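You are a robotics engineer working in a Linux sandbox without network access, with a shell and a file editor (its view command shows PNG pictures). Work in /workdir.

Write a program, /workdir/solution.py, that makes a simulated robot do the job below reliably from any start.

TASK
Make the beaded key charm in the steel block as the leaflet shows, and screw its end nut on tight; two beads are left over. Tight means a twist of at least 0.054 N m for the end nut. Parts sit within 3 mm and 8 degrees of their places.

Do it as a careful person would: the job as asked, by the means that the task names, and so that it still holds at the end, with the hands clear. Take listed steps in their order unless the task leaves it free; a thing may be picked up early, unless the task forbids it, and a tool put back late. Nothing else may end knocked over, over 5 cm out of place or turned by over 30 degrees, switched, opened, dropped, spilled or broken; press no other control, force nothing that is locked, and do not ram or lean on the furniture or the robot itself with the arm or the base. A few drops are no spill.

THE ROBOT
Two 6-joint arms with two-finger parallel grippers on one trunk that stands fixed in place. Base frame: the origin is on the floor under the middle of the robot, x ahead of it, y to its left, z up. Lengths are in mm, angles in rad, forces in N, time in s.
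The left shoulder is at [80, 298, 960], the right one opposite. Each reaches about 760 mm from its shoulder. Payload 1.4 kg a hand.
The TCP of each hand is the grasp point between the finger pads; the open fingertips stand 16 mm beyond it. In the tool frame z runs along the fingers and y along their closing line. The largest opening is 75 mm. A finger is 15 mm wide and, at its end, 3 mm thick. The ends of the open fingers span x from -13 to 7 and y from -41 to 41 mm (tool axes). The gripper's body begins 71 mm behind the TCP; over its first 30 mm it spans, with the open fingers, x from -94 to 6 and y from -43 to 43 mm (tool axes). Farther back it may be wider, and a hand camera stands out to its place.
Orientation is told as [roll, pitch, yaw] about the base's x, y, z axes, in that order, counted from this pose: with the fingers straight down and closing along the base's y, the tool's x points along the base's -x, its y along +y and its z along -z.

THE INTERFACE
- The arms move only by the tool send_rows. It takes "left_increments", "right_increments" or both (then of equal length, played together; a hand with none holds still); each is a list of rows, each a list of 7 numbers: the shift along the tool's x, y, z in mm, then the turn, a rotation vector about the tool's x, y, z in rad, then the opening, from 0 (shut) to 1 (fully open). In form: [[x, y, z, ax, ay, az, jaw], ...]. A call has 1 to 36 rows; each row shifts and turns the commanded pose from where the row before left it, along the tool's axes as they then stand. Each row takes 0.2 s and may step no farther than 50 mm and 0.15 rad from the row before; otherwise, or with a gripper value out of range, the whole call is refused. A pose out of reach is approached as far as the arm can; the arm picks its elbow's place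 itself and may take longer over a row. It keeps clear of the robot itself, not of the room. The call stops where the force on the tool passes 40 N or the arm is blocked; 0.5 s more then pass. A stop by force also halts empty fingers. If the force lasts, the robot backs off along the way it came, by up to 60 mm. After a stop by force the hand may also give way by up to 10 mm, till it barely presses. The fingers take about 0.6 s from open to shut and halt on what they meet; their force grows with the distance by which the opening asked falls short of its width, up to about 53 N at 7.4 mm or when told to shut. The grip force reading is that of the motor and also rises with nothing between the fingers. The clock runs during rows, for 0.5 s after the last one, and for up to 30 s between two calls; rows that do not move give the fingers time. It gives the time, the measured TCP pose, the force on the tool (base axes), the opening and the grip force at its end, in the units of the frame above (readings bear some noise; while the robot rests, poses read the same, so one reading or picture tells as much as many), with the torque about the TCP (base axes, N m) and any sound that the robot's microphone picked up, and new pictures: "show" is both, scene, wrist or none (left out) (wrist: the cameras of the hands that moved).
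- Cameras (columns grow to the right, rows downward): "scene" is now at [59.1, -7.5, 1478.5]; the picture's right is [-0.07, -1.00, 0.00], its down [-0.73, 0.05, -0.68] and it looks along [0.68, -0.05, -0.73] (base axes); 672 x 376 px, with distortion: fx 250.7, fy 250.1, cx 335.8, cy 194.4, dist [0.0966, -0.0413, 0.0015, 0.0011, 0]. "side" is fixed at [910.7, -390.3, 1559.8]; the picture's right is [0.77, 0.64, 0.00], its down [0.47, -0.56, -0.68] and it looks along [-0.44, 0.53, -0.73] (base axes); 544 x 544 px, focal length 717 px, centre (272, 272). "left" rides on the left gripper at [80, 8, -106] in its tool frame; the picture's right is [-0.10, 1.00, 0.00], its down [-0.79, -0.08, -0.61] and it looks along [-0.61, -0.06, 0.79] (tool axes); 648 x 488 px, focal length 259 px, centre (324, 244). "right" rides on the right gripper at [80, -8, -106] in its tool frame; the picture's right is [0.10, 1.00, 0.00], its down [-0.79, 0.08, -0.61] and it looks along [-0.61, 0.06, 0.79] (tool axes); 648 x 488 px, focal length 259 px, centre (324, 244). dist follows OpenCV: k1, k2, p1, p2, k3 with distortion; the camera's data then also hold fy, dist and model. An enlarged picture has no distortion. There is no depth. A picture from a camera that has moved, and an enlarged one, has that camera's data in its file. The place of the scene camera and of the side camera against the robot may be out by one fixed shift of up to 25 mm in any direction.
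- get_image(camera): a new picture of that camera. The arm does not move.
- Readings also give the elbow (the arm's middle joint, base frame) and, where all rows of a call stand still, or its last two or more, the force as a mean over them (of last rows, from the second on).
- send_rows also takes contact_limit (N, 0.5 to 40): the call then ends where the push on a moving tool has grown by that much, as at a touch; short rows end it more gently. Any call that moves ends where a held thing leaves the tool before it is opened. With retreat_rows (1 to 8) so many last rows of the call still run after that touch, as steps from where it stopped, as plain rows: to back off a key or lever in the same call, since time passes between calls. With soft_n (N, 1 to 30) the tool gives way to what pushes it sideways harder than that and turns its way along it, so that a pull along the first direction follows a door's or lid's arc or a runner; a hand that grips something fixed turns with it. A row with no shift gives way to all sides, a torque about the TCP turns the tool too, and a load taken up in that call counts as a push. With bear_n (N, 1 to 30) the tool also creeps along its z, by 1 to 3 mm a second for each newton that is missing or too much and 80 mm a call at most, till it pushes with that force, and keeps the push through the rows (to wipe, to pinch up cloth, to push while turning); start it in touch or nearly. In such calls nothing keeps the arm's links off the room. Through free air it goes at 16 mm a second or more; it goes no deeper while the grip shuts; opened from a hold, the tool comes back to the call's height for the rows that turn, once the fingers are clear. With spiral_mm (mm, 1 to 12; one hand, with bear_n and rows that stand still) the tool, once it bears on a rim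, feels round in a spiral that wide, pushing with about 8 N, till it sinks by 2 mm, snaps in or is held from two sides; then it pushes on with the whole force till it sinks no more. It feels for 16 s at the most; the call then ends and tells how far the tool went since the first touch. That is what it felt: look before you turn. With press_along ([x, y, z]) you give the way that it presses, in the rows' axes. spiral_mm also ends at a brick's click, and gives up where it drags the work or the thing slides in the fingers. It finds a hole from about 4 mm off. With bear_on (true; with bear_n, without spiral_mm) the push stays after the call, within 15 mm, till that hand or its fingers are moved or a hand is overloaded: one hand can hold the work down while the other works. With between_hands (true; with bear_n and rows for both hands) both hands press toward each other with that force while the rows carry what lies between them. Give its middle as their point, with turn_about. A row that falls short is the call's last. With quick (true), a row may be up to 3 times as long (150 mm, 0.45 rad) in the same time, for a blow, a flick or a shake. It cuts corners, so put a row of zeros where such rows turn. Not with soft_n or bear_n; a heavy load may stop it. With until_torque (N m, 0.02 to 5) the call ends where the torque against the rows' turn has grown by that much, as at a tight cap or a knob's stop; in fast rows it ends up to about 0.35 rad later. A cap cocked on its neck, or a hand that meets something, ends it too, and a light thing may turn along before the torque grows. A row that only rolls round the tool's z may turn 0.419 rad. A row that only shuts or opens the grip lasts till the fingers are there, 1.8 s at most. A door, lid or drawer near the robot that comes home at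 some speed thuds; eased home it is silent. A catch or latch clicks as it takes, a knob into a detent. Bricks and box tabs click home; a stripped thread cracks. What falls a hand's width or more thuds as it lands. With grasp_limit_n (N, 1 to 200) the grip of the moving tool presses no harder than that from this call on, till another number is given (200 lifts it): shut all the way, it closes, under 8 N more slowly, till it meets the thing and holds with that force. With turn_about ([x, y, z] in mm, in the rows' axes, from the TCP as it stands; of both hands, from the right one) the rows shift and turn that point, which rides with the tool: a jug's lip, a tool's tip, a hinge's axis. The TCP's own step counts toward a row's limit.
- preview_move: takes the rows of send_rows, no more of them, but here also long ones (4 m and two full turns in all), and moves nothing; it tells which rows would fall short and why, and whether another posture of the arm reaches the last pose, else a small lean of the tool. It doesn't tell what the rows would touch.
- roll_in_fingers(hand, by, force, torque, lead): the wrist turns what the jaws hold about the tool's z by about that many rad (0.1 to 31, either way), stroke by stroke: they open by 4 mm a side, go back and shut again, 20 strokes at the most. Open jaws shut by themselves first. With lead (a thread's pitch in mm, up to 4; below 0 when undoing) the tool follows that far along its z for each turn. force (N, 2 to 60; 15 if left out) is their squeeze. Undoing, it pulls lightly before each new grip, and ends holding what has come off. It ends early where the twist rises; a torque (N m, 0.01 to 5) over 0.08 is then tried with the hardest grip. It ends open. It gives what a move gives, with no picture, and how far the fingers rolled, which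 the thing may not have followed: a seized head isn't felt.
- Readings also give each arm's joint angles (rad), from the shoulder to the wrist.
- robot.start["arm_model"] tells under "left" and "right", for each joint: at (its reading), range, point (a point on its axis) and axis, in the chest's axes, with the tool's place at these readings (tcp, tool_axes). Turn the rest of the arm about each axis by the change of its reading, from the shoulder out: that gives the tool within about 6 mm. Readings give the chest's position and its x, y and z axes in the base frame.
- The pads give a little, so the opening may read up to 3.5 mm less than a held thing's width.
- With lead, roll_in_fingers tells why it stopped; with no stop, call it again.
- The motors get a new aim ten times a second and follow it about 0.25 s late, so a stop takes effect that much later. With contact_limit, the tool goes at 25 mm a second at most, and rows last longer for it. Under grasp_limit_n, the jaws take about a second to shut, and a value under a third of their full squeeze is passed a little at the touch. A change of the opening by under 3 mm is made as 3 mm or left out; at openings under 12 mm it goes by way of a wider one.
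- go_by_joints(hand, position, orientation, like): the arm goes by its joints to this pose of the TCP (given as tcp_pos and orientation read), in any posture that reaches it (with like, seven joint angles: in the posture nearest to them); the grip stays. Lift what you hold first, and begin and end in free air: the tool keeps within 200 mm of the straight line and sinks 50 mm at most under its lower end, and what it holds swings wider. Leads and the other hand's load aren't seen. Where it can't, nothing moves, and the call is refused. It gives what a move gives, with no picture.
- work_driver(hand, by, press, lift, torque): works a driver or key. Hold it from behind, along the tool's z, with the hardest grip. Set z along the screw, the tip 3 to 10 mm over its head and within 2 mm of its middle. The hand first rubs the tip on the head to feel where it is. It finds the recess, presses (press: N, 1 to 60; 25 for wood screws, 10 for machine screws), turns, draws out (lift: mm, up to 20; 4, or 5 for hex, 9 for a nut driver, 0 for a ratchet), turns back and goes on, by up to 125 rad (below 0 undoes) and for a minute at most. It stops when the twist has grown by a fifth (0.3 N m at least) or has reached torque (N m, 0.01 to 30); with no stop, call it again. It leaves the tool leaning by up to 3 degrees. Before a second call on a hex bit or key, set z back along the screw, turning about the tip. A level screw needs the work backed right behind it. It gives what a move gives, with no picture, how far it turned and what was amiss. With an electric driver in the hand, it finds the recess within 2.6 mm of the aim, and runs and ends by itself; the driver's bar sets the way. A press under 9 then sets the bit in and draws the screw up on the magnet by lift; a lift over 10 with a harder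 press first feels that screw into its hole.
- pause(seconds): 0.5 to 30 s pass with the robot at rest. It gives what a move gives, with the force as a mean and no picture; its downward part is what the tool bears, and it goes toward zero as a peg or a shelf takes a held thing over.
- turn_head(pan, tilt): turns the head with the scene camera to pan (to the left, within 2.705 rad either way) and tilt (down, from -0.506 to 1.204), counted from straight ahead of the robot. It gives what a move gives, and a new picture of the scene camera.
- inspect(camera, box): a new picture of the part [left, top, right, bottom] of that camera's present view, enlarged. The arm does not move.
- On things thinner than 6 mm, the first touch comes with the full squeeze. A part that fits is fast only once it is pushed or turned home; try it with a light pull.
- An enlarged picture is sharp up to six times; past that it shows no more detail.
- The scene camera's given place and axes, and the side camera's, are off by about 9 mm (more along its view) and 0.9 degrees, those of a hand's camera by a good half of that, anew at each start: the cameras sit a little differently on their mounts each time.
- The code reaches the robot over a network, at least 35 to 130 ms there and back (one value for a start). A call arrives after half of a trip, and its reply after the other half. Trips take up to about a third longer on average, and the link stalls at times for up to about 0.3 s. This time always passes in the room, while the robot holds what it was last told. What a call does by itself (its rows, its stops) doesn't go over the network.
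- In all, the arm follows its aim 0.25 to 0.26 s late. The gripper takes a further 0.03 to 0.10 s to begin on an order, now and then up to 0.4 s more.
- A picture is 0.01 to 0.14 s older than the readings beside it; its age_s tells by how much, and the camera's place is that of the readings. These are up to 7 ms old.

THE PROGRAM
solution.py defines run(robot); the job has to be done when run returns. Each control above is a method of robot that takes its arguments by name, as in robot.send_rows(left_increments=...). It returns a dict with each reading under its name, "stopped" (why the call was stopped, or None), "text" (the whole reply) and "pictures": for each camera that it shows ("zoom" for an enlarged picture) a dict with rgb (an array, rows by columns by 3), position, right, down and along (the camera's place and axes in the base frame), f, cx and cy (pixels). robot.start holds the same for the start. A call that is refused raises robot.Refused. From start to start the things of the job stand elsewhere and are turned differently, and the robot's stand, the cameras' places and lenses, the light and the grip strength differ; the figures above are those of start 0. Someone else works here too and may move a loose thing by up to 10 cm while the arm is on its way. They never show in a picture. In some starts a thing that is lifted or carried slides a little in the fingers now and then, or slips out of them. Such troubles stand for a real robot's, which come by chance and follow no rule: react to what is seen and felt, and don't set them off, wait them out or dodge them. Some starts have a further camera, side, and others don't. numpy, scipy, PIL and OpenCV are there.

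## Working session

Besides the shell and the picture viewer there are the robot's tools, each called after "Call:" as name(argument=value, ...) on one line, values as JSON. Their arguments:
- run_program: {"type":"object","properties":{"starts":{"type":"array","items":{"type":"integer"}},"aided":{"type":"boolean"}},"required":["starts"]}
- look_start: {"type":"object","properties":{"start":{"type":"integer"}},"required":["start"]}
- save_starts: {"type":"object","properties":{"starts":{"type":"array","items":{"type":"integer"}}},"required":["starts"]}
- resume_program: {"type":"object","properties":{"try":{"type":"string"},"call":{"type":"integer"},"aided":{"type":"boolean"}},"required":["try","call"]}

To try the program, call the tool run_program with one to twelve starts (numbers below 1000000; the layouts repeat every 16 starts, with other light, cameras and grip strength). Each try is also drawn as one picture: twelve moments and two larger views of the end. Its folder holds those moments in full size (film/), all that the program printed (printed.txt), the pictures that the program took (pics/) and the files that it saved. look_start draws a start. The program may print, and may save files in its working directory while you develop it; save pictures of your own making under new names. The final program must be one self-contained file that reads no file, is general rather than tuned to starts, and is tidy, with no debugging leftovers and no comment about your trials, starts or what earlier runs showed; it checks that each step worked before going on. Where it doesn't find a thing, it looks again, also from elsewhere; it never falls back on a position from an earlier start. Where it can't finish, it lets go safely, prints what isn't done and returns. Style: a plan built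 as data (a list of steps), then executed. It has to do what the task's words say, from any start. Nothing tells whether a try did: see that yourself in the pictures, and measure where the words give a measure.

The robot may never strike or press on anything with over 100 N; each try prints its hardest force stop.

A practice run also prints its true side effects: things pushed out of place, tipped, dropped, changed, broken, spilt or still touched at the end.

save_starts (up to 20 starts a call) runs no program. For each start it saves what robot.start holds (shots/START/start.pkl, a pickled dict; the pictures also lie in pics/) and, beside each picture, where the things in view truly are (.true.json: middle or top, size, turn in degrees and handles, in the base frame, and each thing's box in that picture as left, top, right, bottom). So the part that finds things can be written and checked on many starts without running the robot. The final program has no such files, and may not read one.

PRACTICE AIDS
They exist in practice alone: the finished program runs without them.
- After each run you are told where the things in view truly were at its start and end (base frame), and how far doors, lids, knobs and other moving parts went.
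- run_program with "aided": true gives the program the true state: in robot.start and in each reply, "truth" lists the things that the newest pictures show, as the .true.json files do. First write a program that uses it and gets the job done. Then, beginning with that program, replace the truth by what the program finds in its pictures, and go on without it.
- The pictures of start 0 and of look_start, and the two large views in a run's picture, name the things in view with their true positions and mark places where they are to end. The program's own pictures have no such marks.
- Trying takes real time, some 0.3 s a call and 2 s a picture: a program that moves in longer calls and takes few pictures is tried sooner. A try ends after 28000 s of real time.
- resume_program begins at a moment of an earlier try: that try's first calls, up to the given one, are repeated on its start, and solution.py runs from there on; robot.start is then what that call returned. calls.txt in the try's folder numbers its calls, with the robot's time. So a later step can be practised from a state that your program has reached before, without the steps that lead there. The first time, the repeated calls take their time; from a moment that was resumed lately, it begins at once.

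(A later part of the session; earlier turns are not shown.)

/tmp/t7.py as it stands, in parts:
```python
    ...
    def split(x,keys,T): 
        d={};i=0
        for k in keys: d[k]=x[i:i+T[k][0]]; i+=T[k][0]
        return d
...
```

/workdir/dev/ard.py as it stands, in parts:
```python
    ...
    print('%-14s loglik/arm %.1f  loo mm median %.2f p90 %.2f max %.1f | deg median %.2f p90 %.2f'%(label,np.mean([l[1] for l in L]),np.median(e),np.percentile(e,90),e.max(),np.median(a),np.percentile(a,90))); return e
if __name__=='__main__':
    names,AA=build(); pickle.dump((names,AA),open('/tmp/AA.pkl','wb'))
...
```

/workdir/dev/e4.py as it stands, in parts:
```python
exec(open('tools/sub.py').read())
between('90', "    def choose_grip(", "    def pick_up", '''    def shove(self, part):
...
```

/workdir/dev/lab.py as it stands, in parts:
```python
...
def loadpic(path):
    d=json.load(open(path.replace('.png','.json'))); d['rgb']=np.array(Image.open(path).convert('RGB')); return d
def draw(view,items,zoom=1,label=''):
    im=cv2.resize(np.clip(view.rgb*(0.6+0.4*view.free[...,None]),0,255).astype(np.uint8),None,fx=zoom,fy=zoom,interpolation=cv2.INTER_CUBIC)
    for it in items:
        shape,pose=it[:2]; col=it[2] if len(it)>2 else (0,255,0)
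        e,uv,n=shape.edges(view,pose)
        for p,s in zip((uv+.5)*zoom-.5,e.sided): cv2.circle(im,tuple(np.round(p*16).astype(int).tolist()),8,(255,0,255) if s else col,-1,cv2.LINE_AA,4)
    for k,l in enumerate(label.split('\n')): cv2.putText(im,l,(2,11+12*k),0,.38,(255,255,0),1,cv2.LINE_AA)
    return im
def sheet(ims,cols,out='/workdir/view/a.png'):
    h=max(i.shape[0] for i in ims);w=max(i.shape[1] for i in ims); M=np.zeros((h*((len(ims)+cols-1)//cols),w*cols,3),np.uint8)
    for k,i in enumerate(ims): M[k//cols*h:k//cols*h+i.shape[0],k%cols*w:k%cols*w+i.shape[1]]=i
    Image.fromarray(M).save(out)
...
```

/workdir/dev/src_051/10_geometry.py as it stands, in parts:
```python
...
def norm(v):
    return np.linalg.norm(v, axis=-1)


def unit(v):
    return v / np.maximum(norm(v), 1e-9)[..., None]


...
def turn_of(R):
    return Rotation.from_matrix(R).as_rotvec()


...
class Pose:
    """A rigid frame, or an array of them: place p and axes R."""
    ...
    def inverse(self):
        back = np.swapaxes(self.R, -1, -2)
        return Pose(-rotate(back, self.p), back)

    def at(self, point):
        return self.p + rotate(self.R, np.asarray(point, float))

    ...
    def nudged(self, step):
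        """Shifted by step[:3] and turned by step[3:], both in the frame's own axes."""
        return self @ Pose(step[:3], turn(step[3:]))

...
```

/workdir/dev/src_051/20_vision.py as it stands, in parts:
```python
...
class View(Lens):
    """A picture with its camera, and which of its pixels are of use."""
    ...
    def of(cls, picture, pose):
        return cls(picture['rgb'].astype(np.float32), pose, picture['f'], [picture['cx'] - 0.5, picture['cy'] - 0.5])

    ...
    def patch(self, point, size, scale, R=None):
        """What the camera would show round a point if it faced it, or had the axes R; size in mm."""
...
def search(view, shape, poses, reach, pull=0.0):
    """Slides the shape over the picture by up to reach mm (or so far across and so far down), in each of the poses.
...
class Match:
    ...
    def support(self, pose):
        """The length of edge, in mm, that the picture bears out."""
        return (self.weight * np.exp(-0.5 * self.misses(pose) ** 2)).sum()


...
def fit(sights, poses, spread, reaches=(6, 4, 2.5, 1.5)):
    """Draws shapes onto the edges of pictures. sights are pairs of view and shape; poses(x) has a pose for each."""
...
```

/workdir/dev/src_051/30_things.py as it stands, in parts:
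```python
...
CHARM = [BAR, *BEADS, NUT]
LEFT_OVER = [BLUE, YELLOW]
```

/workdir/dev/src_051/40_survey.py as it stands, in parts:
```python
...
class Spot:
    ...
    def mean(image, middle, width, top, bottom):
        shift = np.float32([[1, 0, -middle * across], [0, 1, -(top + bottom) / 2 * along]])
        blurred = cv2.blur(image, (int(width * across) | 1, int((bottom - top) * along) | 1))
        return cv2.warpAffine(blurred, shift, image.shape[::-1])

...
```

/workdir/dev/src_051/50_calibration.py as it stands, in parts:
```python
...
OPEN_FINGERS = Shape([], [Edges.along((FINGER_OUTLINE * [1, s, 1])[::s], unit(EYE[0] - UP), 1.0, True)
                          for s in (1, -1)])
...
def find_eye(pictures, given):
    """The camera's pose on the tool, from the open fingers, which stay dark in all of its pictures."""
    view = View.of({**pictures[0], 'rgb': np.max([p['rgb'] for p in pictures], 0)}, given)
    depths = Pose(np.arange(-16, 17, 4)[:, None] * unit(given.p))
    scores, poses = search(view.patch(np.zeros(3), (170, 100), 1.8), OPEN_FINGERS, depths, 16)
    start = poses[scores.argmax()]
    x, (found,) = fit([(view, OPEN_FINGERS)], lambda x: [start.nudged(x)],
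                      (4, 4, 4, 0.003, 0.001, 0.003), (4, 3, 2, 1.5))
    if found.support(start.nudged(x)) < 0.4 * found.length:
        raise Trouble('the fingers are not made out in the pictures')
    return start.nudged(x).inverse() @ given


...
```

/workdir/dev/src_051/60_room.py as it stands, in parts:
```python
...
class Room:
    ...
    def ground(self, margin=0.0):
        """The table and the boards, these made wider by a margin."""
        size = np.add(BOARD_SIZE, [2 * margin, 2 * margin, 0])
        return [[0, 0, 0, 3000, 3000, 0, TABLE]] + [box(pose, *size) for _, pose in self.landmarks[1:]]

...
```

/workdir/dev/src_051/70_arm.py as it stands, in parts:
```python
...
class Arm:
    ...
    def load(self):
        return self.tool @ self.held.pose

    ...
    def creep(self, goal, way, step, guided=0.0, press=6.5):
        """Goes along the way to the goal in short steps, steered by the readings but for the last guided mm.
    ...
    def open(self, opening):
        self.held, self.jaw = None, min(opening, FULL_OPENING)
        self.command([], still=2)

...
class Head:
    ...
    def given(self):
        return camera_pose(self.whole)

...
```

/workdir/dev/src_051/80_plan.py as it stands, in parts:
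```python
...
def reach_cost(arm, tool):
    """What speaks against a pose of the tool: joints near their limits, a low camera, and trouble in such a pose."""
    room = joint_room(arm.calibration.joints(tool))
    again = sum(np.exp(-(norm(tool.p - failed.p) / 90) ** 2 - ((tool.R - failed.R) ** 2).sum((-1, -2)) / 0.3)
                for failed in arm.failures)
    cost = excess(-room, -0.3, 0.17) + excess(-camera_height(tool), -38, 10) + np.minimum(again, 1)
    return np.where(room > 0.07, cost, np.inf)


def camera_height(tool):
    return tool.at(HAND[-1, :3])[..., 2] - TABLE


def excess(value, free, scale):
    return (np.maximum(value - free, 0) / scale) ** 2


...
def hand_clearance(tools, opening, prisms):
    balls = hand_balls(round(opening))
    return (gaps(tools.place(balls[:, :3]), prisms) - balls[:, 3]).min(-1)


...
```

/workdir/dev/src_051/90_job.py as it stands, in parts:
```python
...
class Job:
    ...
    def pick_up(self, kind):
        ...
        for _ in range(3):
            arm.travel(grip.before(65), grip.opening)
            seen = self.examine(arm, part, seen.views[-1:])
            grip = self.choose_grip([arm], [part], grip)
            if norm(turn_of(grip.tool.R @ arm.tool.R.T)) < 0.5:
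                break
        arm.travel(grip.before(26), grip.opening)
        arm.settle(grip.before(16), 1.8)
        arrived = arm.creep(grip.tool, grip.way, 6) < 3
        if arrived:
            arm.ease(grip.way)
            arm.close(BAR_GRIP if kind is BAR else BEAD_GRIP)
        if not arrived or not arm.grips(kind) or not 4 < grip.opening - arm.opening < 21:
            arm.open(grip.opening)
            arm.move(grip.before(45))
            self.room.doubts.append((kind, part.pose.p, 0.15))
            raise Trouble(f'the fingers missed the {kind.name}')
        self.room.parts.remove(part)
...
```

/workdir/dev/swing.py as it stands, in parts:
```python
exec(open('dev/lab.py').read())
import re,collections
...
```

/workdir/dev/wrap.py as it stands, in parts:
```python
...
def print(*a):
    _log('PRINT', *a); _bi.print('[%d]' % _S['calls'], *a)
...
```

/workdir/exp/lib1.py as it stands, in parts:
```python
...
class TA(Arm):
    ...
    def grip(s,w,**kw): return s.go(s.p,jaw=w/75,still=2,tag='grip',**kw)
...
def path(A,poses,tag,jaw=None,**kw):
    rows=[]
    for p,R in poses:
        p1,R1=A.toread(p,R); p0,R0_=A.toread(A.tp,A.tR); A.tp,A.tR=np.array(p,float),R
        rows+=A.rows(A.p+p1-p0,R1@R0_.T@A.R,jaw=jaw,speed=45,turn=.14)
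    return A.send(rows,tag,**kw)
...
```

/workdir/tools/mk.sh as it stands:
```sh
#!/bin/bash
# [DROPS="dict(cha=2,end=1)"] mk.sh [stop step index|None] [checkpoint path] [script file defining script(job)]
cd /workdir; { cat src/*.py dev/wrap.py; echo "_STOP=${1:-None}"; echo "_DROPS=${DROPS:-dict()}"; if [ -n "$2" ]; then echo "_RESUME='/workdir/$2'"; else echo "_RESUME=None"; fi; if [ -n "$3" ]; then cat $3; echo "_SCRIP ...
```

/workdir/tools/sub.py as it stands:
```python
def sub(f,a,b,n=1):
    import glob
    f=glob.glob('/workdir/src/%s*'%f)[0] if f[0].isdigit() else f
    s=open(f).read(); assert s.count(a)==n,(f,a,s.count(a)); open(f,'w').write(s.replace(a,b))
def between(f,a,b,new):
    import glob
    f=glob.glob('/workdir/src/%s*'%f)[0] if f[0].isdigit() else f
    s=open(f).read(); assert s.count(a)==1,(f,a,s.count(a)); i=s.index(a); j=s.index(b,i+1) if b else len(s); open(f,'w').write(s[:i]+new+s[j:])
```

```bash
cd /workdir && sed -n 1,290p src/20*.py
```

```text
# ---------------------------------------------------------------------------------- pictures

CHANNELS = np.array([[1 / 3, 1 / 3, 1 / 3], [0.7, -0.7, 0], [0.35, 0.35, -0.7]], np.float32)
DIRECTIONS = 24
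FAINT = 0.06


def sample(image, uv):
    """The image between its pixels; zero outside it."""
    shape = uv.shape[:-1] + image.shape[2:]
    if not uv.size:
        return np.zeros(shape)
    return cv2.remap(image, uv.reshape(len(uv), -1, 2).astype(np.float32), None, cv2.INTER_LINEAR).reshape(shape)


def camera_pose(picture):
    axes = np.array([picture['right'], picture['down'], picture['along']], float).T
    left, _, right = np.linalg.svd(axes)
    return Pose(picture['position'], left @ right)


@dataclass(eq=False)
class Lens:
    """A camera without distortion: its pose, its focal length and the middle of its picture."""
    pose: Pose
    f: float
    centre: np.ndarray

    def project(self, points):
        local = self.pose.local(points)
        return self.centre + self.f * local[..., :2] / np.maximum(local[..., 2:], 1)

    def ray(self, uv):
        flat = (uv - self.centre) / self.f
        return np.concatenate([flat, np.ones_like(flat[..., :1])], -1) @ self.pose.R.T

    def on_level(self, uv, height):
        ray = self.ray(uv)
        return self.pose.p + ray * ((height - self.pose.p[2]) / np.minimum(ray[..., 2], -1e-3))[..., None]

    def scale(self, point):
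        """Pixels to the mm at that point."""
        return self.f / max(self.pose.local(point)[2], 1.0)


class View(Lens):
    """A picture with its camera, and which of its pixels are of use."""

    def __init__(self, rgb, pose, f, centre, free=None):
        super().__init__(pose, f, np.asarray(centre, float))
        self.rgb, self.free = rgb, np.ones(rgb.shape[:2], np.float32) if free is None else free

    @classmethod
    def of(cls, picture, pose):
        return cls(picture['rgb'].astype(np.float32), pose, picture['f'], [picture['cx'] - 0.5, picture['cy'] - 0.5])

    def shows(self, points):
        return sample(self.free, self.project(np.reshape(points, (-1, 3)))) > 0.5

    def without(self, solids, margin):
        """The view less the pixels that these convex things, grown by a margin in mm, take."""
        free = self.free.copy()
        for solid in solids:
            solid = solid[self.pose.local(solid)[:, 2] > 5]
            if len(solid) > 2:
                outline = cv2.convexHull(np.round(self.project(solid)).astype(np.int32))
                cv2.fillConvexPoly(free, outline, 0)
                cv2.polylines(free, [outline], True, 0, int(2 * margin * self.scale(solid.mean(0))) + 1)
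        return View(self.rgb, self.pose, self.f, self.centre, free)

    def patch(self, point, size, scale, R=None):
        """What the camera would show round a point if it faced it, or had the axes R; size in mm."""
        R = swing(self.pose.z, unit(point - self.pose.p)) @ self.pose.R if R is None else R
        pose = Pose(self.pose.p, R)
        local = pose.local(point)
        scale = min(scale, self.scale(point) * 1.3)
        width, height = (np.broadcast_to(size, 2) * scale).astype(int)
        out = View(np.zeros((height, width, 3), np.float32), pose, scale * local[2],
                   np.array([width, height]) / 2 - scale * local[:2])
        uv = self.project(pose.p + 100 * out.ray(np.stack(np.meshgrid(np.arange(width), np.arange(height)), -1)))
        blur = 0.4 * self.scale(point) / scale
        out.rgb = sample(cv2.GaussianBlur(self.rgb, (0, 0), blur) if blur > 0.5 else self.rgb, uv)
        out.free = (sample(self.free, uv) > 0.99).astype(np.float32)
        return out

    @cached_property
    def slopes(self):
        """The picture's gradients along u and v, scaled to the height of a step; and its brightness."""
        image = cv2.GaussianBlur(self.rgb @ CHANNELS.T, (0, 0), 0.8)
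        usable = cv2.erode(self.free, np.ones((5, 5)))[..., None]
        du, dv = (0.4 * usable * cv2.Sobel(image, cv2.CV_32F, *order) for order in ((1, 0), (0, 1)))
        return du, dv, cv2.GaussianBlur(image[..., 0], (0, 0), 3) + 25

    @cached_property
    def evidence(self):
        """How much each pixel speaks for an edge: [any or bright side known, direction, v, u]."""
        du, dv, level = self.slopes
        total = np.sqrt(dot(du, du) + dot(dv, dv)) + 1e-6
        crest = cv2.dilate(total, np.ones((5, 5)))
        ridge = total / (crest + FAINT * level)
        maps = np.empty((2, DIRECTIONS) + total.shape, np.float32)
        for k in range(DIRECTIONS):
            angle = 2 * np.pi * k / DIRECTIONS
            across = du * float(np.cos(angle)) + dv * float(np.sin(angle))
            strength = ridge * (norm(across) / total) ** 8
            maps[:, k] = (np.stack([strength, strength * np.sign(across[..., 0])]) - 0.2) * self.free
        return maps


# ---------------------------------------------------------------------------------- shapes

@dataclass
class Edges:
    """Short pieces of edge. A sided one is brighter to its right; faces tell when it is in sight."""
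    ends: np.ndarray
    weight: np.ndarray
    sided: np.ndarray
    faces: np.ndarray

    def __getitem__(self, index):
        return Edges(self.ends[index], self.weight[index], self.sided[index], self.faces[index])

    @staticmethod
    def along(path, faces, weight=1.0, sided=False, step=1.0):
        """The pieces of a path of points, between faces with these normals (one pair for each leg)."""
        path = np.asarray(path, float)
        lengths = norm(np.diff(path, axis=0))
        marks = np.r_[0, np.cumsum(lengths)]
        at = np.linspace(0, marks[-1], max(int(marks[-1] / step), 1) + 1)
        points = np.stack([np.interp(at, marks, column) for column in path.T], -1)
        legs = np.searchsorted(marks, (at[1:] + at[:-1]) / 2) - 1
        return Edges(np.stack([points[:-1], points[1:]], 1), np.full(len(legs), weight), np.full(len(legs), sided),
                     np.broadcast_to(faces, (len(lengths), 2, 3))[legs])

    @staticmethod
    def joined(many):
        return Edges(*(np.concatenate([getattr(e, name) for e in many])
                       for name in ('ends', 'weight', 'sided', 'faces')))


@dataclass
class Shape:
    """What can be seen of a thing: the outlines of convex solids, stacked along z, and marks such as creases."""
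    solids: list
    marks: list = field(default_factory=list)
    step: float = 1.0
    dark: bool = False

    @cached_property
    def all_marks(self):
        return Edges.joined(self.marks)

    @cached_property
    def points(self):
        return np.concatenate(self.solids or [self.all_marks.ends[:, 0]])

    def edges(self, view, pose):
        """The pieces in sight, with their middles and normals in the picture; the weight goes by length."""
        eye, found, hulls = pose.local(view.pose.p), [], []
        for solid in self.solids:
            corners = view.project(pose.place(solid))
            order = cv2.convexHull(corners.astype(np.float32), returnPoints=False)[:, 0]
            hulls.append(corners[np.r_[order, order[0]]])
            found.append(Edges.along(solid[np.r_[order, order[0]]], UP, sided=self.dark, step=self.step))
        if self.marks:
            marks = self.all_marks
            found.append(marks[dot(marks.faces, unit(eye - marks.ends[:, :1])).min(1) > 0.12])
        edges = Edges.joined(found)
        uv = view.project(pose.place(edges.ends))
        for solid, hull in zip(self.solids, hulls) if len(hulls) > 1 else ():
            low, high, z = solid[:, 2].min(), solid[:, 2].max(), edges.ends[:, 0, 2]
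            beyond = (z < low + 0.01) & (eye[2] > low) | (z > high - 0.01) & (eye[2] < high)
            inside = dot(uv.mean(1)[:, None] - hull[1:], unit(np.diff(hull, axis=0)[:, ::-1] * [1, -1])).max(1) < -1
            edges, uv = edges[~(beyond & inside)], uv[~(beyond & inside)]
        run = uv[:, 1] - uv[:, 0]
        edges.weight = edges.weight * norm(run) / view.scale(pose.p)
        return edges, uv.mean(1), unit(run[:, ::-1] * [1, -1])


def ring(radius, z, sides=32):
    """A closed polygon about the z axis, clockwise from above; radius is that of its flats."""
    angle = -2 * np.pi * (np.arange(sides + 1) + 0.5) / sides
    reach = radius / np.cos(np.pi / sides) if sides < 16 else radius
    return np.stack([reach * np.cos(angle), reach * np.sin(angle), np.full(sides + 1, z)], -1)


def rectangle(length, width, z):
    return ring(0.5, z, 4) * [length, width, 1]


def prism(length, width, low, high):
    return np.concatenate([rectangle(length, width, low), rectangle(length, width, high)])


def lathe(profile, sides=32):
    return np.concatenate([ring(radius, z, sides) for radius, z in profile])


def creases(rings, weight, step=1.0):
    """The creases of a solid that is made of these rings, from the bottom up, and has flat ends."""
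    rings = np.array(rings)
    walls = unit(np.cross(np.diff(rings, axis=0)[:, :-1], np.diff(rings, axis=1)[:-1]))
    caps = np.broadcast_to(UP, walls.shape[1:])[None]
    normals = np.concatenate([-caps, walls, caps])
    marks = [Edges.along(path, np.stack(normals[k:k + 2], 1), weight, step=step) for k, path in enumerate(rings)]
    if walls.shape[1] < 16:
        marks += [Edges.along(rings[:, k], walls[:, [k - 1, k]], weight, step=step) for k in range(walls.shape[1])]
    return marks


def mouth(path, end, weight=1.5, step=0.7):
    """The rim of a dark opening in the upper (end 1) or lower (-1) face."""
    return Edges.along(path[::end], end * UP, weight, True, step)


# ---------------------------------------------------------------------------------- finding and fitting

def search(view, shape, poses, reach, pull=0.0):
    """Slides the shape over the picture by up to reach mm (or so far across and so far down), in each of the poses.

    Gives the best score for each, less pull times the square of the shift, and the poses shifted to where they had it.
    """
    pixels = (np.broadcast_to(reach, 2) * view.scale(poses.p[0])).astype(int)
    down, across = (np.arange(-n, n + 1, dtype=np.float32) for n in pixels[::-1])
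    penalty = (down[:, None] ** 2 + across ** 2) * float(pull / view.scale(poses.p[0]) ** 2)
    padded = np.pad(view.evidence, [(0, 0), (0, 0)] + [(n + 1, n + 1) for n in pixels[::-1]])
    windows = sliding_window_view(padded, 2 * pixels[::-1] + 1, axis=(2, 3))
    limit = np.array(windows.shape[3:1:-1]) - 1
    scores, shifts = np.zeros(len(poses)), np.zeros((len(poses), 3))
    for k in range(len(poses)):
        edges, uv, normal = shape.edges(view, poses[k])
        u, v = np.clip(np.round(uv).astype(int) + 1, 0, limit).T
        direction = np.round(heading(normal) * DIRECTIONS / (2 * np.pi)).astype(int) % DIRECTIONS
        total = np.tensordot(edges.weight.astype(np.float32), windows[edges.sided.astype(int), direction, v, u], 1)
        _, scores[k], _, where = cv2.minMaxLoc(total - penalty)
        shifts[k, :2] = (np.array(where) - pixels) / view.scale(poses.p[k])
    return scores, poses.moved(shifts @ view.pose.R.T)


@dataclass
class Match:
    """Points of a shape and the picture's edges that they belong on."""
    lens: Lens
    points: np.ndarray
    targets: np.ndarray
    normals: np.ndarray
    weight: np.ndarray
    length: float

    def misses(self, pose):
        return dot(self.lens.project(pose.place(self.points)) - self.targets, self.normals)

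    def support(self, pose):
        """The length of edge, in mm, that the picture bears out."""
        return (self.weight * np.exp(-0.5 * self.misses(pose) ** 2)).sum()


def match(view, shape, pose, reach):
    """For each piece of the shape's edges, the likeliest edge in the picture within reach pixels."""
    edges, uv, normal = shape.edges(view, pose)
    steps = np.arange(-reach - 1, reach + 1.1, 0.5)
    line = uv[:, None] + steps[:, None] * normal[:, None]
    du, dv, level = (sample(image, line) for image in view.slopes)
    across = du * normal[:, None, :1] + dv * normal[:, None, 1:]
    strength = norm(across)
    merit = strength / (strength + FAINT * level + 1e-6) * (strength ** 2 / (dot(du, du) + dot(dv, dv) + 1e-6)) ** 4
    merit[edges.sided[:, None] & (across[..., 0] < 0)] = 0
    before, here, after = strength[:, :-2], strength[:, 1:-1], strength[:, 2:]
    merit = merit[:, 1:-1] * ((here >= before) & (here > after))
    best = np.arange(len(uv)), (merit * np.exp(-0.5 * (steps[1:-1] / reach) ** 2)).argmax(1)
    offset = steps[1:-1][best[1]] + 0.25 * ((after - before) / np.maximum(2 * here - before - after, 1e-6))[best]
    return Match(Lens(view.pose, view.f, view.centre), edges.ends.mean(1), uv + offset[:, None] * normal, normal,
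                 edges.weight * merit[best], (edges.weight * sample(view.free, uv)).sum())


def solve(misses, weight, x, spread, noise, rounds=3):
    """Robust least squares in x, which is expected near 0 with the given spread."""
    for _ in range(rounds):
        error = misses(x)
        slope = np.stack([misses(x + 1e-4 * s * e) - error for s, e in zip(spread, np.eye(len(x)))], 1) / 1e-4
        step = np.zeros(len(x))
        for _ in range(4):
            trust = weight / (noise ** 2 + (error + slope @ step) ** 2)
            step = -np.linalg.solve(slope.T @ (trust[:, None] * slope) + np.eye(len(x)),
                                    slope.T @ (trust * error) + x / spread)
        x = x + step * spread
    return x
```

```bash
cd /workdir && cat > dev/eyes.py <<'E'
exec(open('dev/lab.py').read())
import pickle as _pk
class _U(_pk.Unpickler):
    def persistent_load(s, i): return None if i[0]=='robot' else {k.name: k for k in CHARM + LEFT_OVER}[i[1]] if i[0]=='kind' else globals()[i[1]]
def given_eyes(run): return {a.side:a.calibration.eye for a in _U(open(f'runs/{run}/cp_0.pkl','rb')).load()[2].arms}
def shots(run,s):
    files=sorted(glob.glob(f'runs/{run}/pics/*_{s}.png'),key=lambda f:int(os.path.basename(f).split('_')[0]))
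    return [loadpic(f) for f in files if not os.path.basename(f).startswith('000')][:6]
if __name__=='__main__':
    ims=[]
    for run in sys.argv[1:]:
        for s,g in given_eyes(run).items():
            P=shots(run,s); e=find_eye(P,g); d=g.inverse()@e
            print(run,s,g.p,'f',P[0]['f'],'off',d.p,np.degrees(turn_of(d.R)))
            v=View.of({**P[0],'rgb':np.max([p['rgb'] for p in P],0)},e).patch(np.zeros(3),(130,75),1.8)
            ims.append(draw(v,[(OPEN_FINGERS,Pose(np.zeros(3)))],2.7,run+s))
    sheet(ims,2)
E
python dev/eyes.py 053_start651 051_start430
```

```text
053_start651 left [  79.51    7.55 -105.76] f 258.9 off [-0.93 -4.18 14.84] [-0.01  0.01  0.02]
053_start651 right [  80.95   -6.74 -105.43] f 258.9 off [-0.88  8.22 -4.89] [-0.01 -0.03 -0.1 ]
051_start430 left [  80.05    8.02 -105.32] f 258.9 off [ 1.95 -0.13 -3.74] [-0.02  0.   -0.02]
051_start430 right [  79.07   -8.83 -106.15] f 258.9 off [ 0.3  -6.46 -2.24] [-0.04  0.09  0.19]
```

View /workdir/view/a.png

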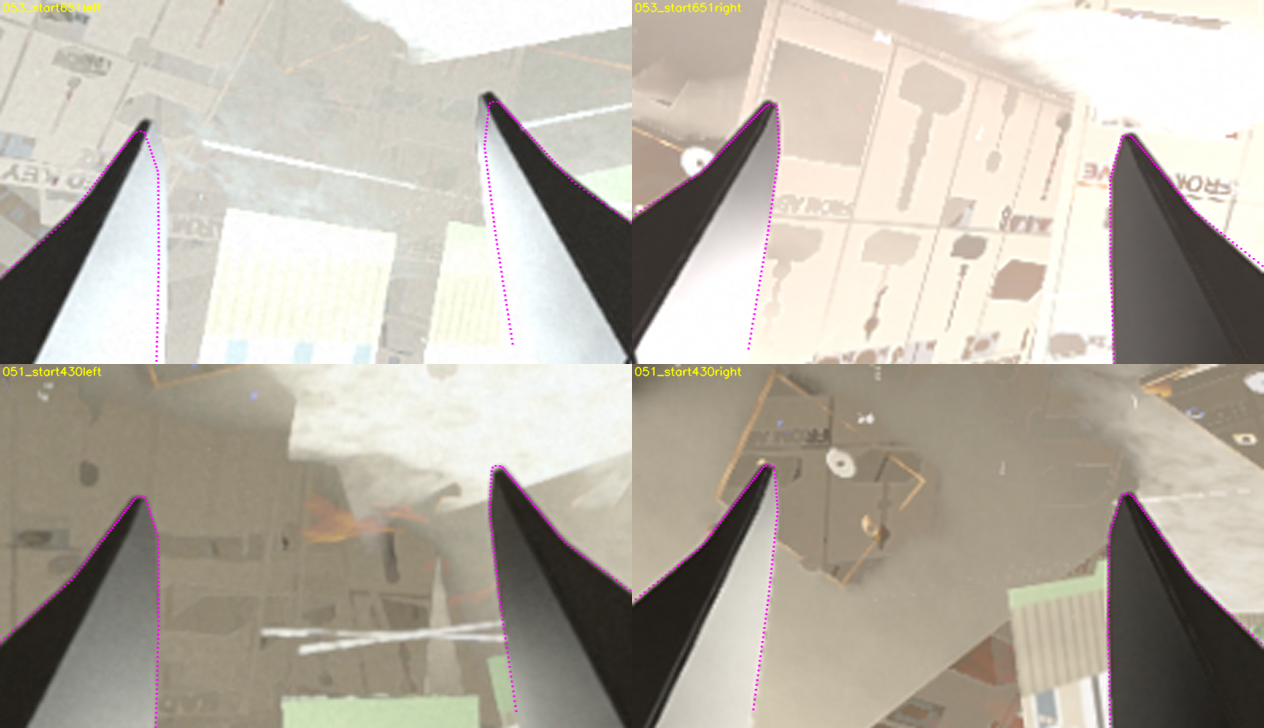

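```bash
cd /workdir && sed -n 290,358p src/20*.py | head -30; cat > dev/eyes2.py <<'E'
__name__='x'
exec(open('dev/eyes.py').read())
def variant(pictures, given, how):
    stack=np.array([p['rgb'] for p in pictures])
    rgb={'max':lambda:stack.max(0),'med':lambda:np.median(stack,0),'mean':lambda:stack.mean(0),'joint':lambda:np.median(stack,0)}[how]()
    view = View.of({**pictures[0], 'rgb': rgb}, given)
    depths = Pose(np.arange(-20, 21, 4)[:, None] * unit(given.p))
    scores, poses = search(view.patch(np.zeros(3), (170, 100), 1.8), OPEN_FINGERS, depths, 16)
    start = poses[scores.argmax()]
    views=[View.of(p,given) for p in pictures] if how=='joint' else [view]
    x, found = fit([(v, OPEN_FINGERS) for v in views], lambda x: [start.nudged(x)]*len(views),
                      (4, 4, 4, 0.003, 0.001, 0.003), (4, 3, 2, 1.5))
    e=start.nudged(x).inverse() @ given
    return e, np.mean([f.support(start.nudged(x))/f.length for f in found])
rows=[]
for f in sorted(glob.glob('runs/0[345]*/cp_0.pkl')):
    run=f.split('/')[1]
    if int(run[:3])<32: continue
    try: G=given_eyes(run)
    except Exception as ex: continue
    for s,g in G.items():
        P=shots(run,s)
        if len(P)<6: continue
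        out={h:variant(P,g,h) for h in ('max','med','mean','joint')}
        tip=lambda e:e.inverse().at(np.array([0,0,16.]))
        d=[tip(out[h][0])-tip(out['joint'][0]) for h in ('max','med','mean')]
        rows.append((run,s,d,[out[h][1] for h in out],tip(out['joint'][0])-tip(g)))
pickle.dump(rows,open('/tmp/rows.pkl','wb'))
np.set_printoptions(precision=1)
D=np.array([r[2] for r in rows]); print(len(rows),'mean',D.mean(0),'sd',D.std(0)); print('support',np.array([r[3] for r in rows]).min(0)*100,np.array([r[3] for r in rows]).mean(0)*100)
J=np.array([r[4] for r in rows]); print('joint vs given',J.mean(0),J.std(0),np.abs(J).max(0))
for r in rows:
    if norm(np.array(r[2])).max()>1.6: print(r[0],r[1],*r[2],np.round(np.array(r[3])*100))
E
time python dev/eyes2.py
```

```text
def fit(sights, poses, spread, reaches=(6, 4, 2.5, 1.5)):
    """Draws shapes onto the edges of pictures. sights are pairs of view and shape; poses(x) has a pose for each."""
    spread = np.asarray(spread, float)
    x = np.zeros(len(spread))
    for reach in reaches:
        matches = [match(view, shape, pose, reach) for (view, shape), pose in zip(sights, poses(x))]
        weight = np.concatenate([m.weight / (4 * shape.step) for m, (_, shape) in zip(matches, sights)])
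        x = solve(lambda x: np.concatenate([m.misses(pose) for m, pose in zip(matches, poses(x))]),
                  weight, x, spread, reach / 3, rounds=1)
    return x, matches


@dataclass
class Seen:
    """A thing as several views show it: its pose in each, and the share of its edges that each bears out."""
    views: list
    poses: Pose
    quality: np.ndarray
    score: float

    @property
    def sights(self):
        return unit(self.poses.p - np.array([view.pose.p for view in self.views]))


def observe(views, shape, guesses, reach, freedom=0.12, tries=4, pull=0.0):
    """Finds a shape, turned alike in all views, within reach mm of one of the guessed poses.

92 mean [[ 0.   0.   0. ]
 [-0.   0.1 -0. ]
 [-0.   0.1 -0.1]] sd [[0.1 0.3 0.8]
 [0.1 0.1 0.1]
 [0.1 0.1 0.1]]
support [40.1 65.3 65.9 59.1] [75.7 78.  78.1 71.2]
joint vs given [-0.5  0.5  2.5] [3.3 3.6 5.6] [ 8.3 10.1 14.3]
053_start651 left [-0.1  2.8 -6.9] [ 0.   0.1 -0.1] [-0.1  0.2 -0.5] [40. 65. 66. 60.]
real	0m43.024s
user	1m12.592s
sys	0m3.901s
```

```bash
cd /workdir && python - <<'E'
exec(open('tools/sub.py').read())
sub('50','''    """The camera's pose on the tool, from the open fingers, which stay dark in all of its pictures."""
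    view = View.of({**pictures[0], 'rgb': np.max([p['rgb'] for p in pictures], 0)}, given)
    depths = Pose(np.arange(-16, 17, 4)[:, None] * unit(given.p))''','''    """The camera's pose on the tool, from the open fingers, which alone stay the same in all of its pictures."""
    view = View.of({**pictures[0], 'rgb': np.median([p['rgb'] for p in pictures], 0)}, given)
    depths = Pose(np.arange(-20, 21, 4)[:, None] * unit(given.p))''')
sub('80','''    cost = excess(-room, -0.3, 0.17) + excess(-camera_height(tool), -38, 10) + np.minimum(again, 1)
    return np.where(room > 0.07, cost, np.inf)''','''    cost = excess(-room, -0.3, 0.17) + excess(-camera_height(tool), -38, 10)
    return np.where(room > 0.07, cost + np.minimum(again, 1) + excess(again, 1, 2), np.inf)''')
sub('90','''        arrived = arm.creep(grip.tool, grip.way, 6) < 3
        if arrived:''','''        short = arm.creep(grip.tool, grip.way, 6)
        arrived = short < 3 or short < 7 and hand_clearance(arm.tool, arm.opening, self.room.ground()) < 6.5
        if arrived:''')
E
cat > dev/eyes3.py <<'E'
__name__='x'
exec(open('dev/eyes2.py').read().split('rows=[]')[0])
N=given_eyes('051_start430'); np.set_printoptions(precision=1)
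sup=[]
for d in sorted(glob.glob('runs/039_*')+glob.glob('runs/042_*')+glob.glob('runs/047_*')+glob.glob('runs/052_*')):
    run=d.split('/')[1]
    for s,g in N.items():
        P=shots(run,s)
        if len(P)<6: continue
        out={h:variant(P,g,h) for h in ('max','med','joint')}
        tip=lambda e:e.inverse().at(np.array([0,0,16.]))
        d=[tip(out[h][0])-tip(out['joint'][0]) for h in ('max','med')]; sup.append([out[h][1] for h in out])
        if norm(np.array(d)).max()>1.2 or sup[-1][1]<.55: print(run,s,*d,np.round(np.array(sup[-1])*100))
print(len(sup),np.min(sup,0)*100,np.mean(sup,0)*100)
E
python dev/eyes3.py
```

```text
052_start651 left [ 0.   2.6 -6.5] [ 0.   0.1 -0.1] [40. 67. 62.]
96 [40.3 66.7 61.6] [76.6 79.3 72.9]
```

```bash
cd /workdir && python - <<'E'
exec(open('tools/sub.py').read())
sub('50','< 0.4 * found.length','< 0.5 * found.length')
E
tools/mk.sh
```

```text
(no output)
```

Call:
run_program(starts=[651,648,649,653,654,657], aided=true)

```text
start 651: the program ran to its end; ended at 826 s after 575 calls; force stops 0; side effects: none; picture: runs/056_start651/film.png
truly, at the start (base frame, mm): charm bar middle [577.0, -22.0, 810.0], turned -90.0 degrees; brass spacer bead middle [531.0, 315.0, 751.0], turned 45.0 degrees; round birch bead middle [463.0, 341.0, 755.0], turned -171.0 degrees; teal faceted bead middle [505.0, 24.0, 750.0], turned -150.0 degrees; white disc bead middle [506.0, 221.0, 750.0], turned 136.0 degrees; round red bead middle [549.0, 408.0, 748.0], turned -2.0 degrees; walnut barrel bead middle [464.0, 385.0, 750.0], turned -43.0 degrees; brass spacer bead middle [491.0, -100.0, 751.0], turned -64.0 degrees; end nut middle [527.0, -110.0, 753.0], turned 161.0 degrees; yellow faceted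 bead middle [512.0, -64.0, 753.0], turned -90.0 degrees
truly, at the end (base frame, mm): charm bar middle [562.0, 118.0, 817.0], turned -92.0 degrees; brass spacer bead middle [562.0, 118.0, 776.0], turned 49.0 degrees; round birch bead middle [561.0, 118.0, 790.0], turned 106.0 degrees; teal faceted bead middle [561.0, 118.0, 807.0], turned -168.0 degrees; white disc bead middle [562.0, 117.0, 821.0], turned 148.0 degrees; round red bead middle [562.0, 118.0, 835.0], turned -59.0 degrees; walnut barrel bead middle [562.0, 118.0, 852.0], turned 149.0 degrees; brass spacer bead middle [562.0, 118.0, 867.0], turned -36.0 degrees; end nut middle [562.0, 118.0, 881.0], turned 147.0 degrees; bead board middle [526.0, 302.0, 743.0], turned -87.0 degrees; round blue bead middle [564.0, 251.0, 754.0], turned -87.0 degrees
[575] The charm is made and its nut is tight.

start 648: the program ran to its end; ended at 852 s after 584 calls; force stops 0; side effects: none; picture: runs/056_start648/film.png
truly, at the start (base frame, mm): charm bar middle [477.0, -72.0, 810.0], turned -90.0 degrees; brass spacer bead middle [488.0, 254.0, 751.0], turned 49.0 degrees; round birch bead middle [366.0, 232.0, 755.0], turned 92.0 degrees; teal faceted bead middle [385.0, -22.0, 748.0], turned -149.0 degrees; white disc bead middle [421.0, 209.0, 751.0], turned 111.0 degrees; round red bead middle [538.0, 294.0, 748.0], turned -39.0 degrees; walnut barrel bead middle [371.0, 316.0, 756.0], turned -16.0 degrees; brass spacer bead middle [434.0, -202.0, 745.0], turned 103.0 degrees; end nut middle [368.0, -112.0, 747.0], turned 45.0 degrees; bead board middle [429.0, 261.0, 743.0], turned -87.0 degrees; round blue bead middle [467.0, 211.0, 754.0], turned -87.0 degrees; yellow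 faceted bead middle [412.0, -114.0, 753.0], turned -90.0 degrees; slotted steel block middle [462.0, 68.0, 754.0], turned -90.0 degrees; bar board middle [442.0, -112.0, 748.0], turned -90.0 degrees
truly, at the end (base frame, mm): charm bar middle [462.0, 68.0, 817.0], turned -92.0 degrees; brass spacer bead middle [462.0, 69.0, 867.0], turned 88.0 degrees; round birch bead middle [462.0, 68.0, 790.0], turned -1.0 degrees; teal faceted bead middle [461.0, 68.0, 807.0], turned -167.0 degrees; white disc bead middle [461.0, 68.0, 821.0], turned 139.0 degrees; round red bead middle [461.0, 68.0, 835.0], turned -77.0 degrees; walnut barrel bead middle [462.0, 69.0, 852.0], turned -129.0 degrees; brass spacer bead middle [461.0, 68.0, 776.0], turned 73.0 degrees; end nut middle [462.0, 68.0, 881.0], turned 103.0 degrees; bead board middle [429.0, 261.0, 743.0], turned -87.0 degrees; round blue bead middle [467.0, 211.0, 754.0], turned -87.0 degrees; yellow faceted bead middle [411.0, -114.0, 753.0], turned -90.0 degrees; bar board middle [441.0, -112.0, 748.0], turned -90.0 degrees
[584] The charm is made and its nut is tight.

start 649: the program ran to its end; ended at 962 s after 629 calls; force stops 0; side effects: none; picture: runs/056_start649/film.png
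truly, at the start (base frame, mm): charm bar middle [527.0, -122.0, 810.0], turned -90.0 degrees; brass spacer bead middle [528.0, 198.0, 751.0], turned -90.0 degrees; round birch bead middle [386.0, 240.0, 749.0], turned -91.0 degrees; teal faceted bead middle [460.0, -118.0, 754.0], turned 86.0 degrees; white disc bead middle [429.0, 156.0, 751.0], turned 85.0 degrees; round red bead middle [569.0, 287.0, 748.0], turned 103.0 degrees; walnut barrel bead middle [475.0, 272.0, 756.0], turned 73.0 degrees; brass spacer bead middle [423.0, -247.0, 745.0], turned 90.0 degrees; end nut middle [571.0, -86.0, 747.0], turned 98.0 degrees; bead board middle [492.0, 198.0, 743.0], turned -90.0 degrees; round blue bead middle [528.0, 146.0, 754.0], turned -90.0 degrees; slotted steel block middle [512.0, 18.0, 754.0], turned -90.0 degrees; yellow faceted bead middle [462.0, -164.0, 753.0], turned -90.0 degrees; bar board middle [492.0, -162.0, 748.0], turned -90.0 degrees
truly, at the end (base frame, mm): charm bar middle [512.0, 18.0, 817.0], turned -89.0 degrees; brass spacer bead middle [512.0, 18.0, 867.0], turned -117.0 degrees; round birch bead middle [512.0, 18.0, 790.0], turned 174.0 degrees; teal faceted bead middle [511.0, 18.0, 807.0], turned 40.0 degrees; white disc bead middle [512.0, 19.0, 821.0], turned 112.0 degrees; round red bead middle [512.0, 19.0, 835.0], turned 40.0 degrees; walnut barrel bead middle [512.0, 19.0, 852.0], turned 76.0 degrees; brass spacer bead middle [512.0, 18.0, 776.0], turned 68.0 degrees; end nut middle [512.0, 18.0, 881.0], turned 103.0 degrees; yellow faceted bead middle [462.0, -164.0, 753.0], turned -90.0 degrees; bead board middle [492.0, 198.0, 743.0], turned -90.0 degrees
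[473] start the end nut: the hands do not agree on the place for the end nut
[629] The charm is made and its nut is tight.

start 653: the program ran to its end; ended at 1119 s after 805 calls; force stops 0; side effects: none; picture: runs/056_start653/film.png
truly, at the start (base frame, mm): charm bar middle [477.0, -22.0, 810.0], turned -90.0 degrees; brass spacer bead middle [520.0, 330.0, 751.0], turned -72.0 degrees; round birch bead middle [459.0, 312.0, 755.0], turned -112.0 degrees; teal faceted bead middle [387.0, 9.0, 754.0], turned -91.0 degrees; white disc bead middle [440.0, 221.0, 750.0], turned -152.0 degrees; round red bead middle [534.0, 416.0, 748.0], turned 45.0 degrees; walnut barrel bead middle [405.0, 396.0, 748.0], turned 174.0 degrees; brass spacer bead middle [396.0, -151.0, 745.0], turned 172.0 degrees; end nut middle [514.0, -142.0, 747.0], turned 154.0 degrees; bead board middle [457.0, 301.0, 743.0], turned -92.0 degrees; round blue bead middle [492.0, 248.0, 754.0], turned -92.0 degrees; slotted steel block middle [462.0, 118.0, 754.0], turned -90.0 degrees; yellow faceted bead middle [412.0, -64.0, 753.0], turned -90.0 degrees; bar board middle [442.0, -62.0, 748.0], turned -90.0 degrees; leaflet middle [686.0, 97.0, 873.0], turned -79.0 degrees
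truly, at the end (base frame, mm): charm bar middle [462.0, 118.0, 817.0], turned -90.0 degrees; brass spacer bead middle [462.0, 118.0, 867.0], turned -82.0 degrees; round birch bead middle [462.0, 118.0, 790.0], turned -172.0 degrees; teal faceted bead middle [462.0, 118.0, 807.0], turned -73.0 degrees; white disc bead middle [462.0, 118.0, 821.0], turned -117.0 degrees; round red bead middle [462.0, 118.0, 835.0], turned -45.0 degrees; walnut barrel bead middle [462.0, 118.0, 852.0], turned -9.0 degrees; brass spacer bead middle [462.0, 119.0, 776.0], turned -80.0 degrees; end nut middle [462.0, 118.0, 881.0], turned -75.0 degrees; bead board middle [457.0, 301.0, 743.0], turned -92.0 degrees; round blue bead middle [492.0, 248.0, 754.0], turned -92.0 degrees; yellow faceted bead middle [411.0, -65.0, 753.0], turned -90.0 degrees; bar board middle [441.0, -63.0, 748.0], turned -90.0 degrees
[108] thread the brass spacer bead: the fingers missed the brass spacer bead
[236] thread the teal faceted bead: the hands do not agree on the place for the teal faceted bead
[411] thread the round red bead: the round red bead lies wrongly in the fingers
[493] thread the round red bead: the round red bead does not go in its place
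[664] start the end nut: the hands do not agree on the place for the end nut
[805] The charm is made and its nut is tight.

start 654: the program ran to its end; ended at 883 s after 609 calls; force stops 0; side effects: none; picture: runs/056_start654/film.png
truly, at the start (base frame, mm): charm bar middle [593.0, -121.0, 810.0], turned -95.0 degrees; brass spacer bead middle [559.0, 206.0, 751.0], turned -89.0 degrees; round birch bead middle [469.0, 183.0, 755.0], turned 18.0 degrees; teal faceted bead middle [505.0, -60.0, 750.0], turned 162.0 degrees; white disc bead middle [515.0, 155.0, 751.0], turned 68.0 degrees; round red bead middle [569.0, 313.0, 748.0], turned -110.0 degrees; walnut barrel bead middle [492.0, 257.0, 756.0], turned -89.0 degrees; brass spacer bead middle [521.0, -207.0, 751.0], turned -95.0 degrees; end nut middle [559.0, -233.0, 753.0], turned 160.0 degrees; bead board middle [523.0, 205.0, 743.0], turned -89.0 degrees; yellow faceted bead middle [525.0, -158.0, 753.0], turned -95.0 degrees
truly, at the end (base frame, mm): charm bar middle [562.0, 18.0, 817.0], turned -92.0 degrees; brass spacer bead middle [561.0, 18.0, 867.0], turned -140.0 degrees; round birch bead middle [562.0, 17.0, 790.0], turned -49.0 degrees; teal faceted bead middle [562.0, 18.0, 807.0], turned -108.0 degrees; white disc bead middle [561.0, 18.0, 821.0], turned 69.0 degrees; round red bead middle [562.0, 18.0, 835.0], turned 136.0 degrees; walnut barrel bead middle [562.0, 18.0, 852.0], turned 176.0 degrees; brass spacer bead middle [561.0, 18.0, 776.0], turned 14.0 degrees; end nut middle [562.0, 18.0, 881.0], turned 134.0 degrees; bead board middle [523.0, 205.0, 743.0], turned -89.0 degrees
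[609] The charm is made and its nut is tight.

start 657: the program ran to its end; ended at 876 s after 600 calls; force stops 0; side effects: none; picture: runs/056_start657/film.png
truly, at the start (base frame, mm): charm bar middle [581.0, -176.0, 810.0], turned -95.0 degrees; brass spacer bead middle [605.0, 148.0, 751.0], turned -98.0 degrees; round birch bead middle [556.0, 187.0, 755.0], turned 19.0 degrees; teal faceted bead middle [517.0, -158.0, 754.0], turned -95.0 degrees; white disc bead middle [506.0, 135.0, 750.0], turned -143.0 degrees; round red bead middle [616.0, 203.0, 754.0], turned -13.0 degrees; walnut barrel bead middle [468.0, 233.0, 750.0], turned -50.0 degrees; brass spacer bead middle [508.0, -262.0, 751.0], turned -95.0 degrees; end nut middle [552.0, -281.0, 753.0], turned 150.0 degrees; yellow faceted bead middle [512.0, -212.0, 753.0], turned -95.0 degrees; bar board middle [542.0, -213.0, 748.0], turned -95.0 degrees
truly, at the end (base frame, mm): charm bar middle [562.0, -32.0, 817.0], turned -92.0 degrees; brass spacer bead middle [562.0, -32.0, 867.0], turned 73.0 degrees; round birch bead middle [562.0, -31.0, 790.0], turned -53.0 degrees; teal faceted bead middle [562.0, -32.0, 807.0], turned -125.0 degrees; white disc bead middle [562.0, -32.0, 821.0], turned -34.0 degrees; round red bead middle [562.0, -32.0, 835.0], turned -49.0 degrees; walnut barrel bead middle [562.0, -32.0, 852.0], turned -39.0 degrees; brass spacer bead middle [562.0, -32.0, 776.0], turned -117.0 degrees; end nut middle [562.0, -32.0, 881.0], turned 139.0 degrees; yellow faceted bead middle [511.0, -214.0, 753.0], turned -95.0 degrees
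[600] The charm is made and its nut is tight.
```

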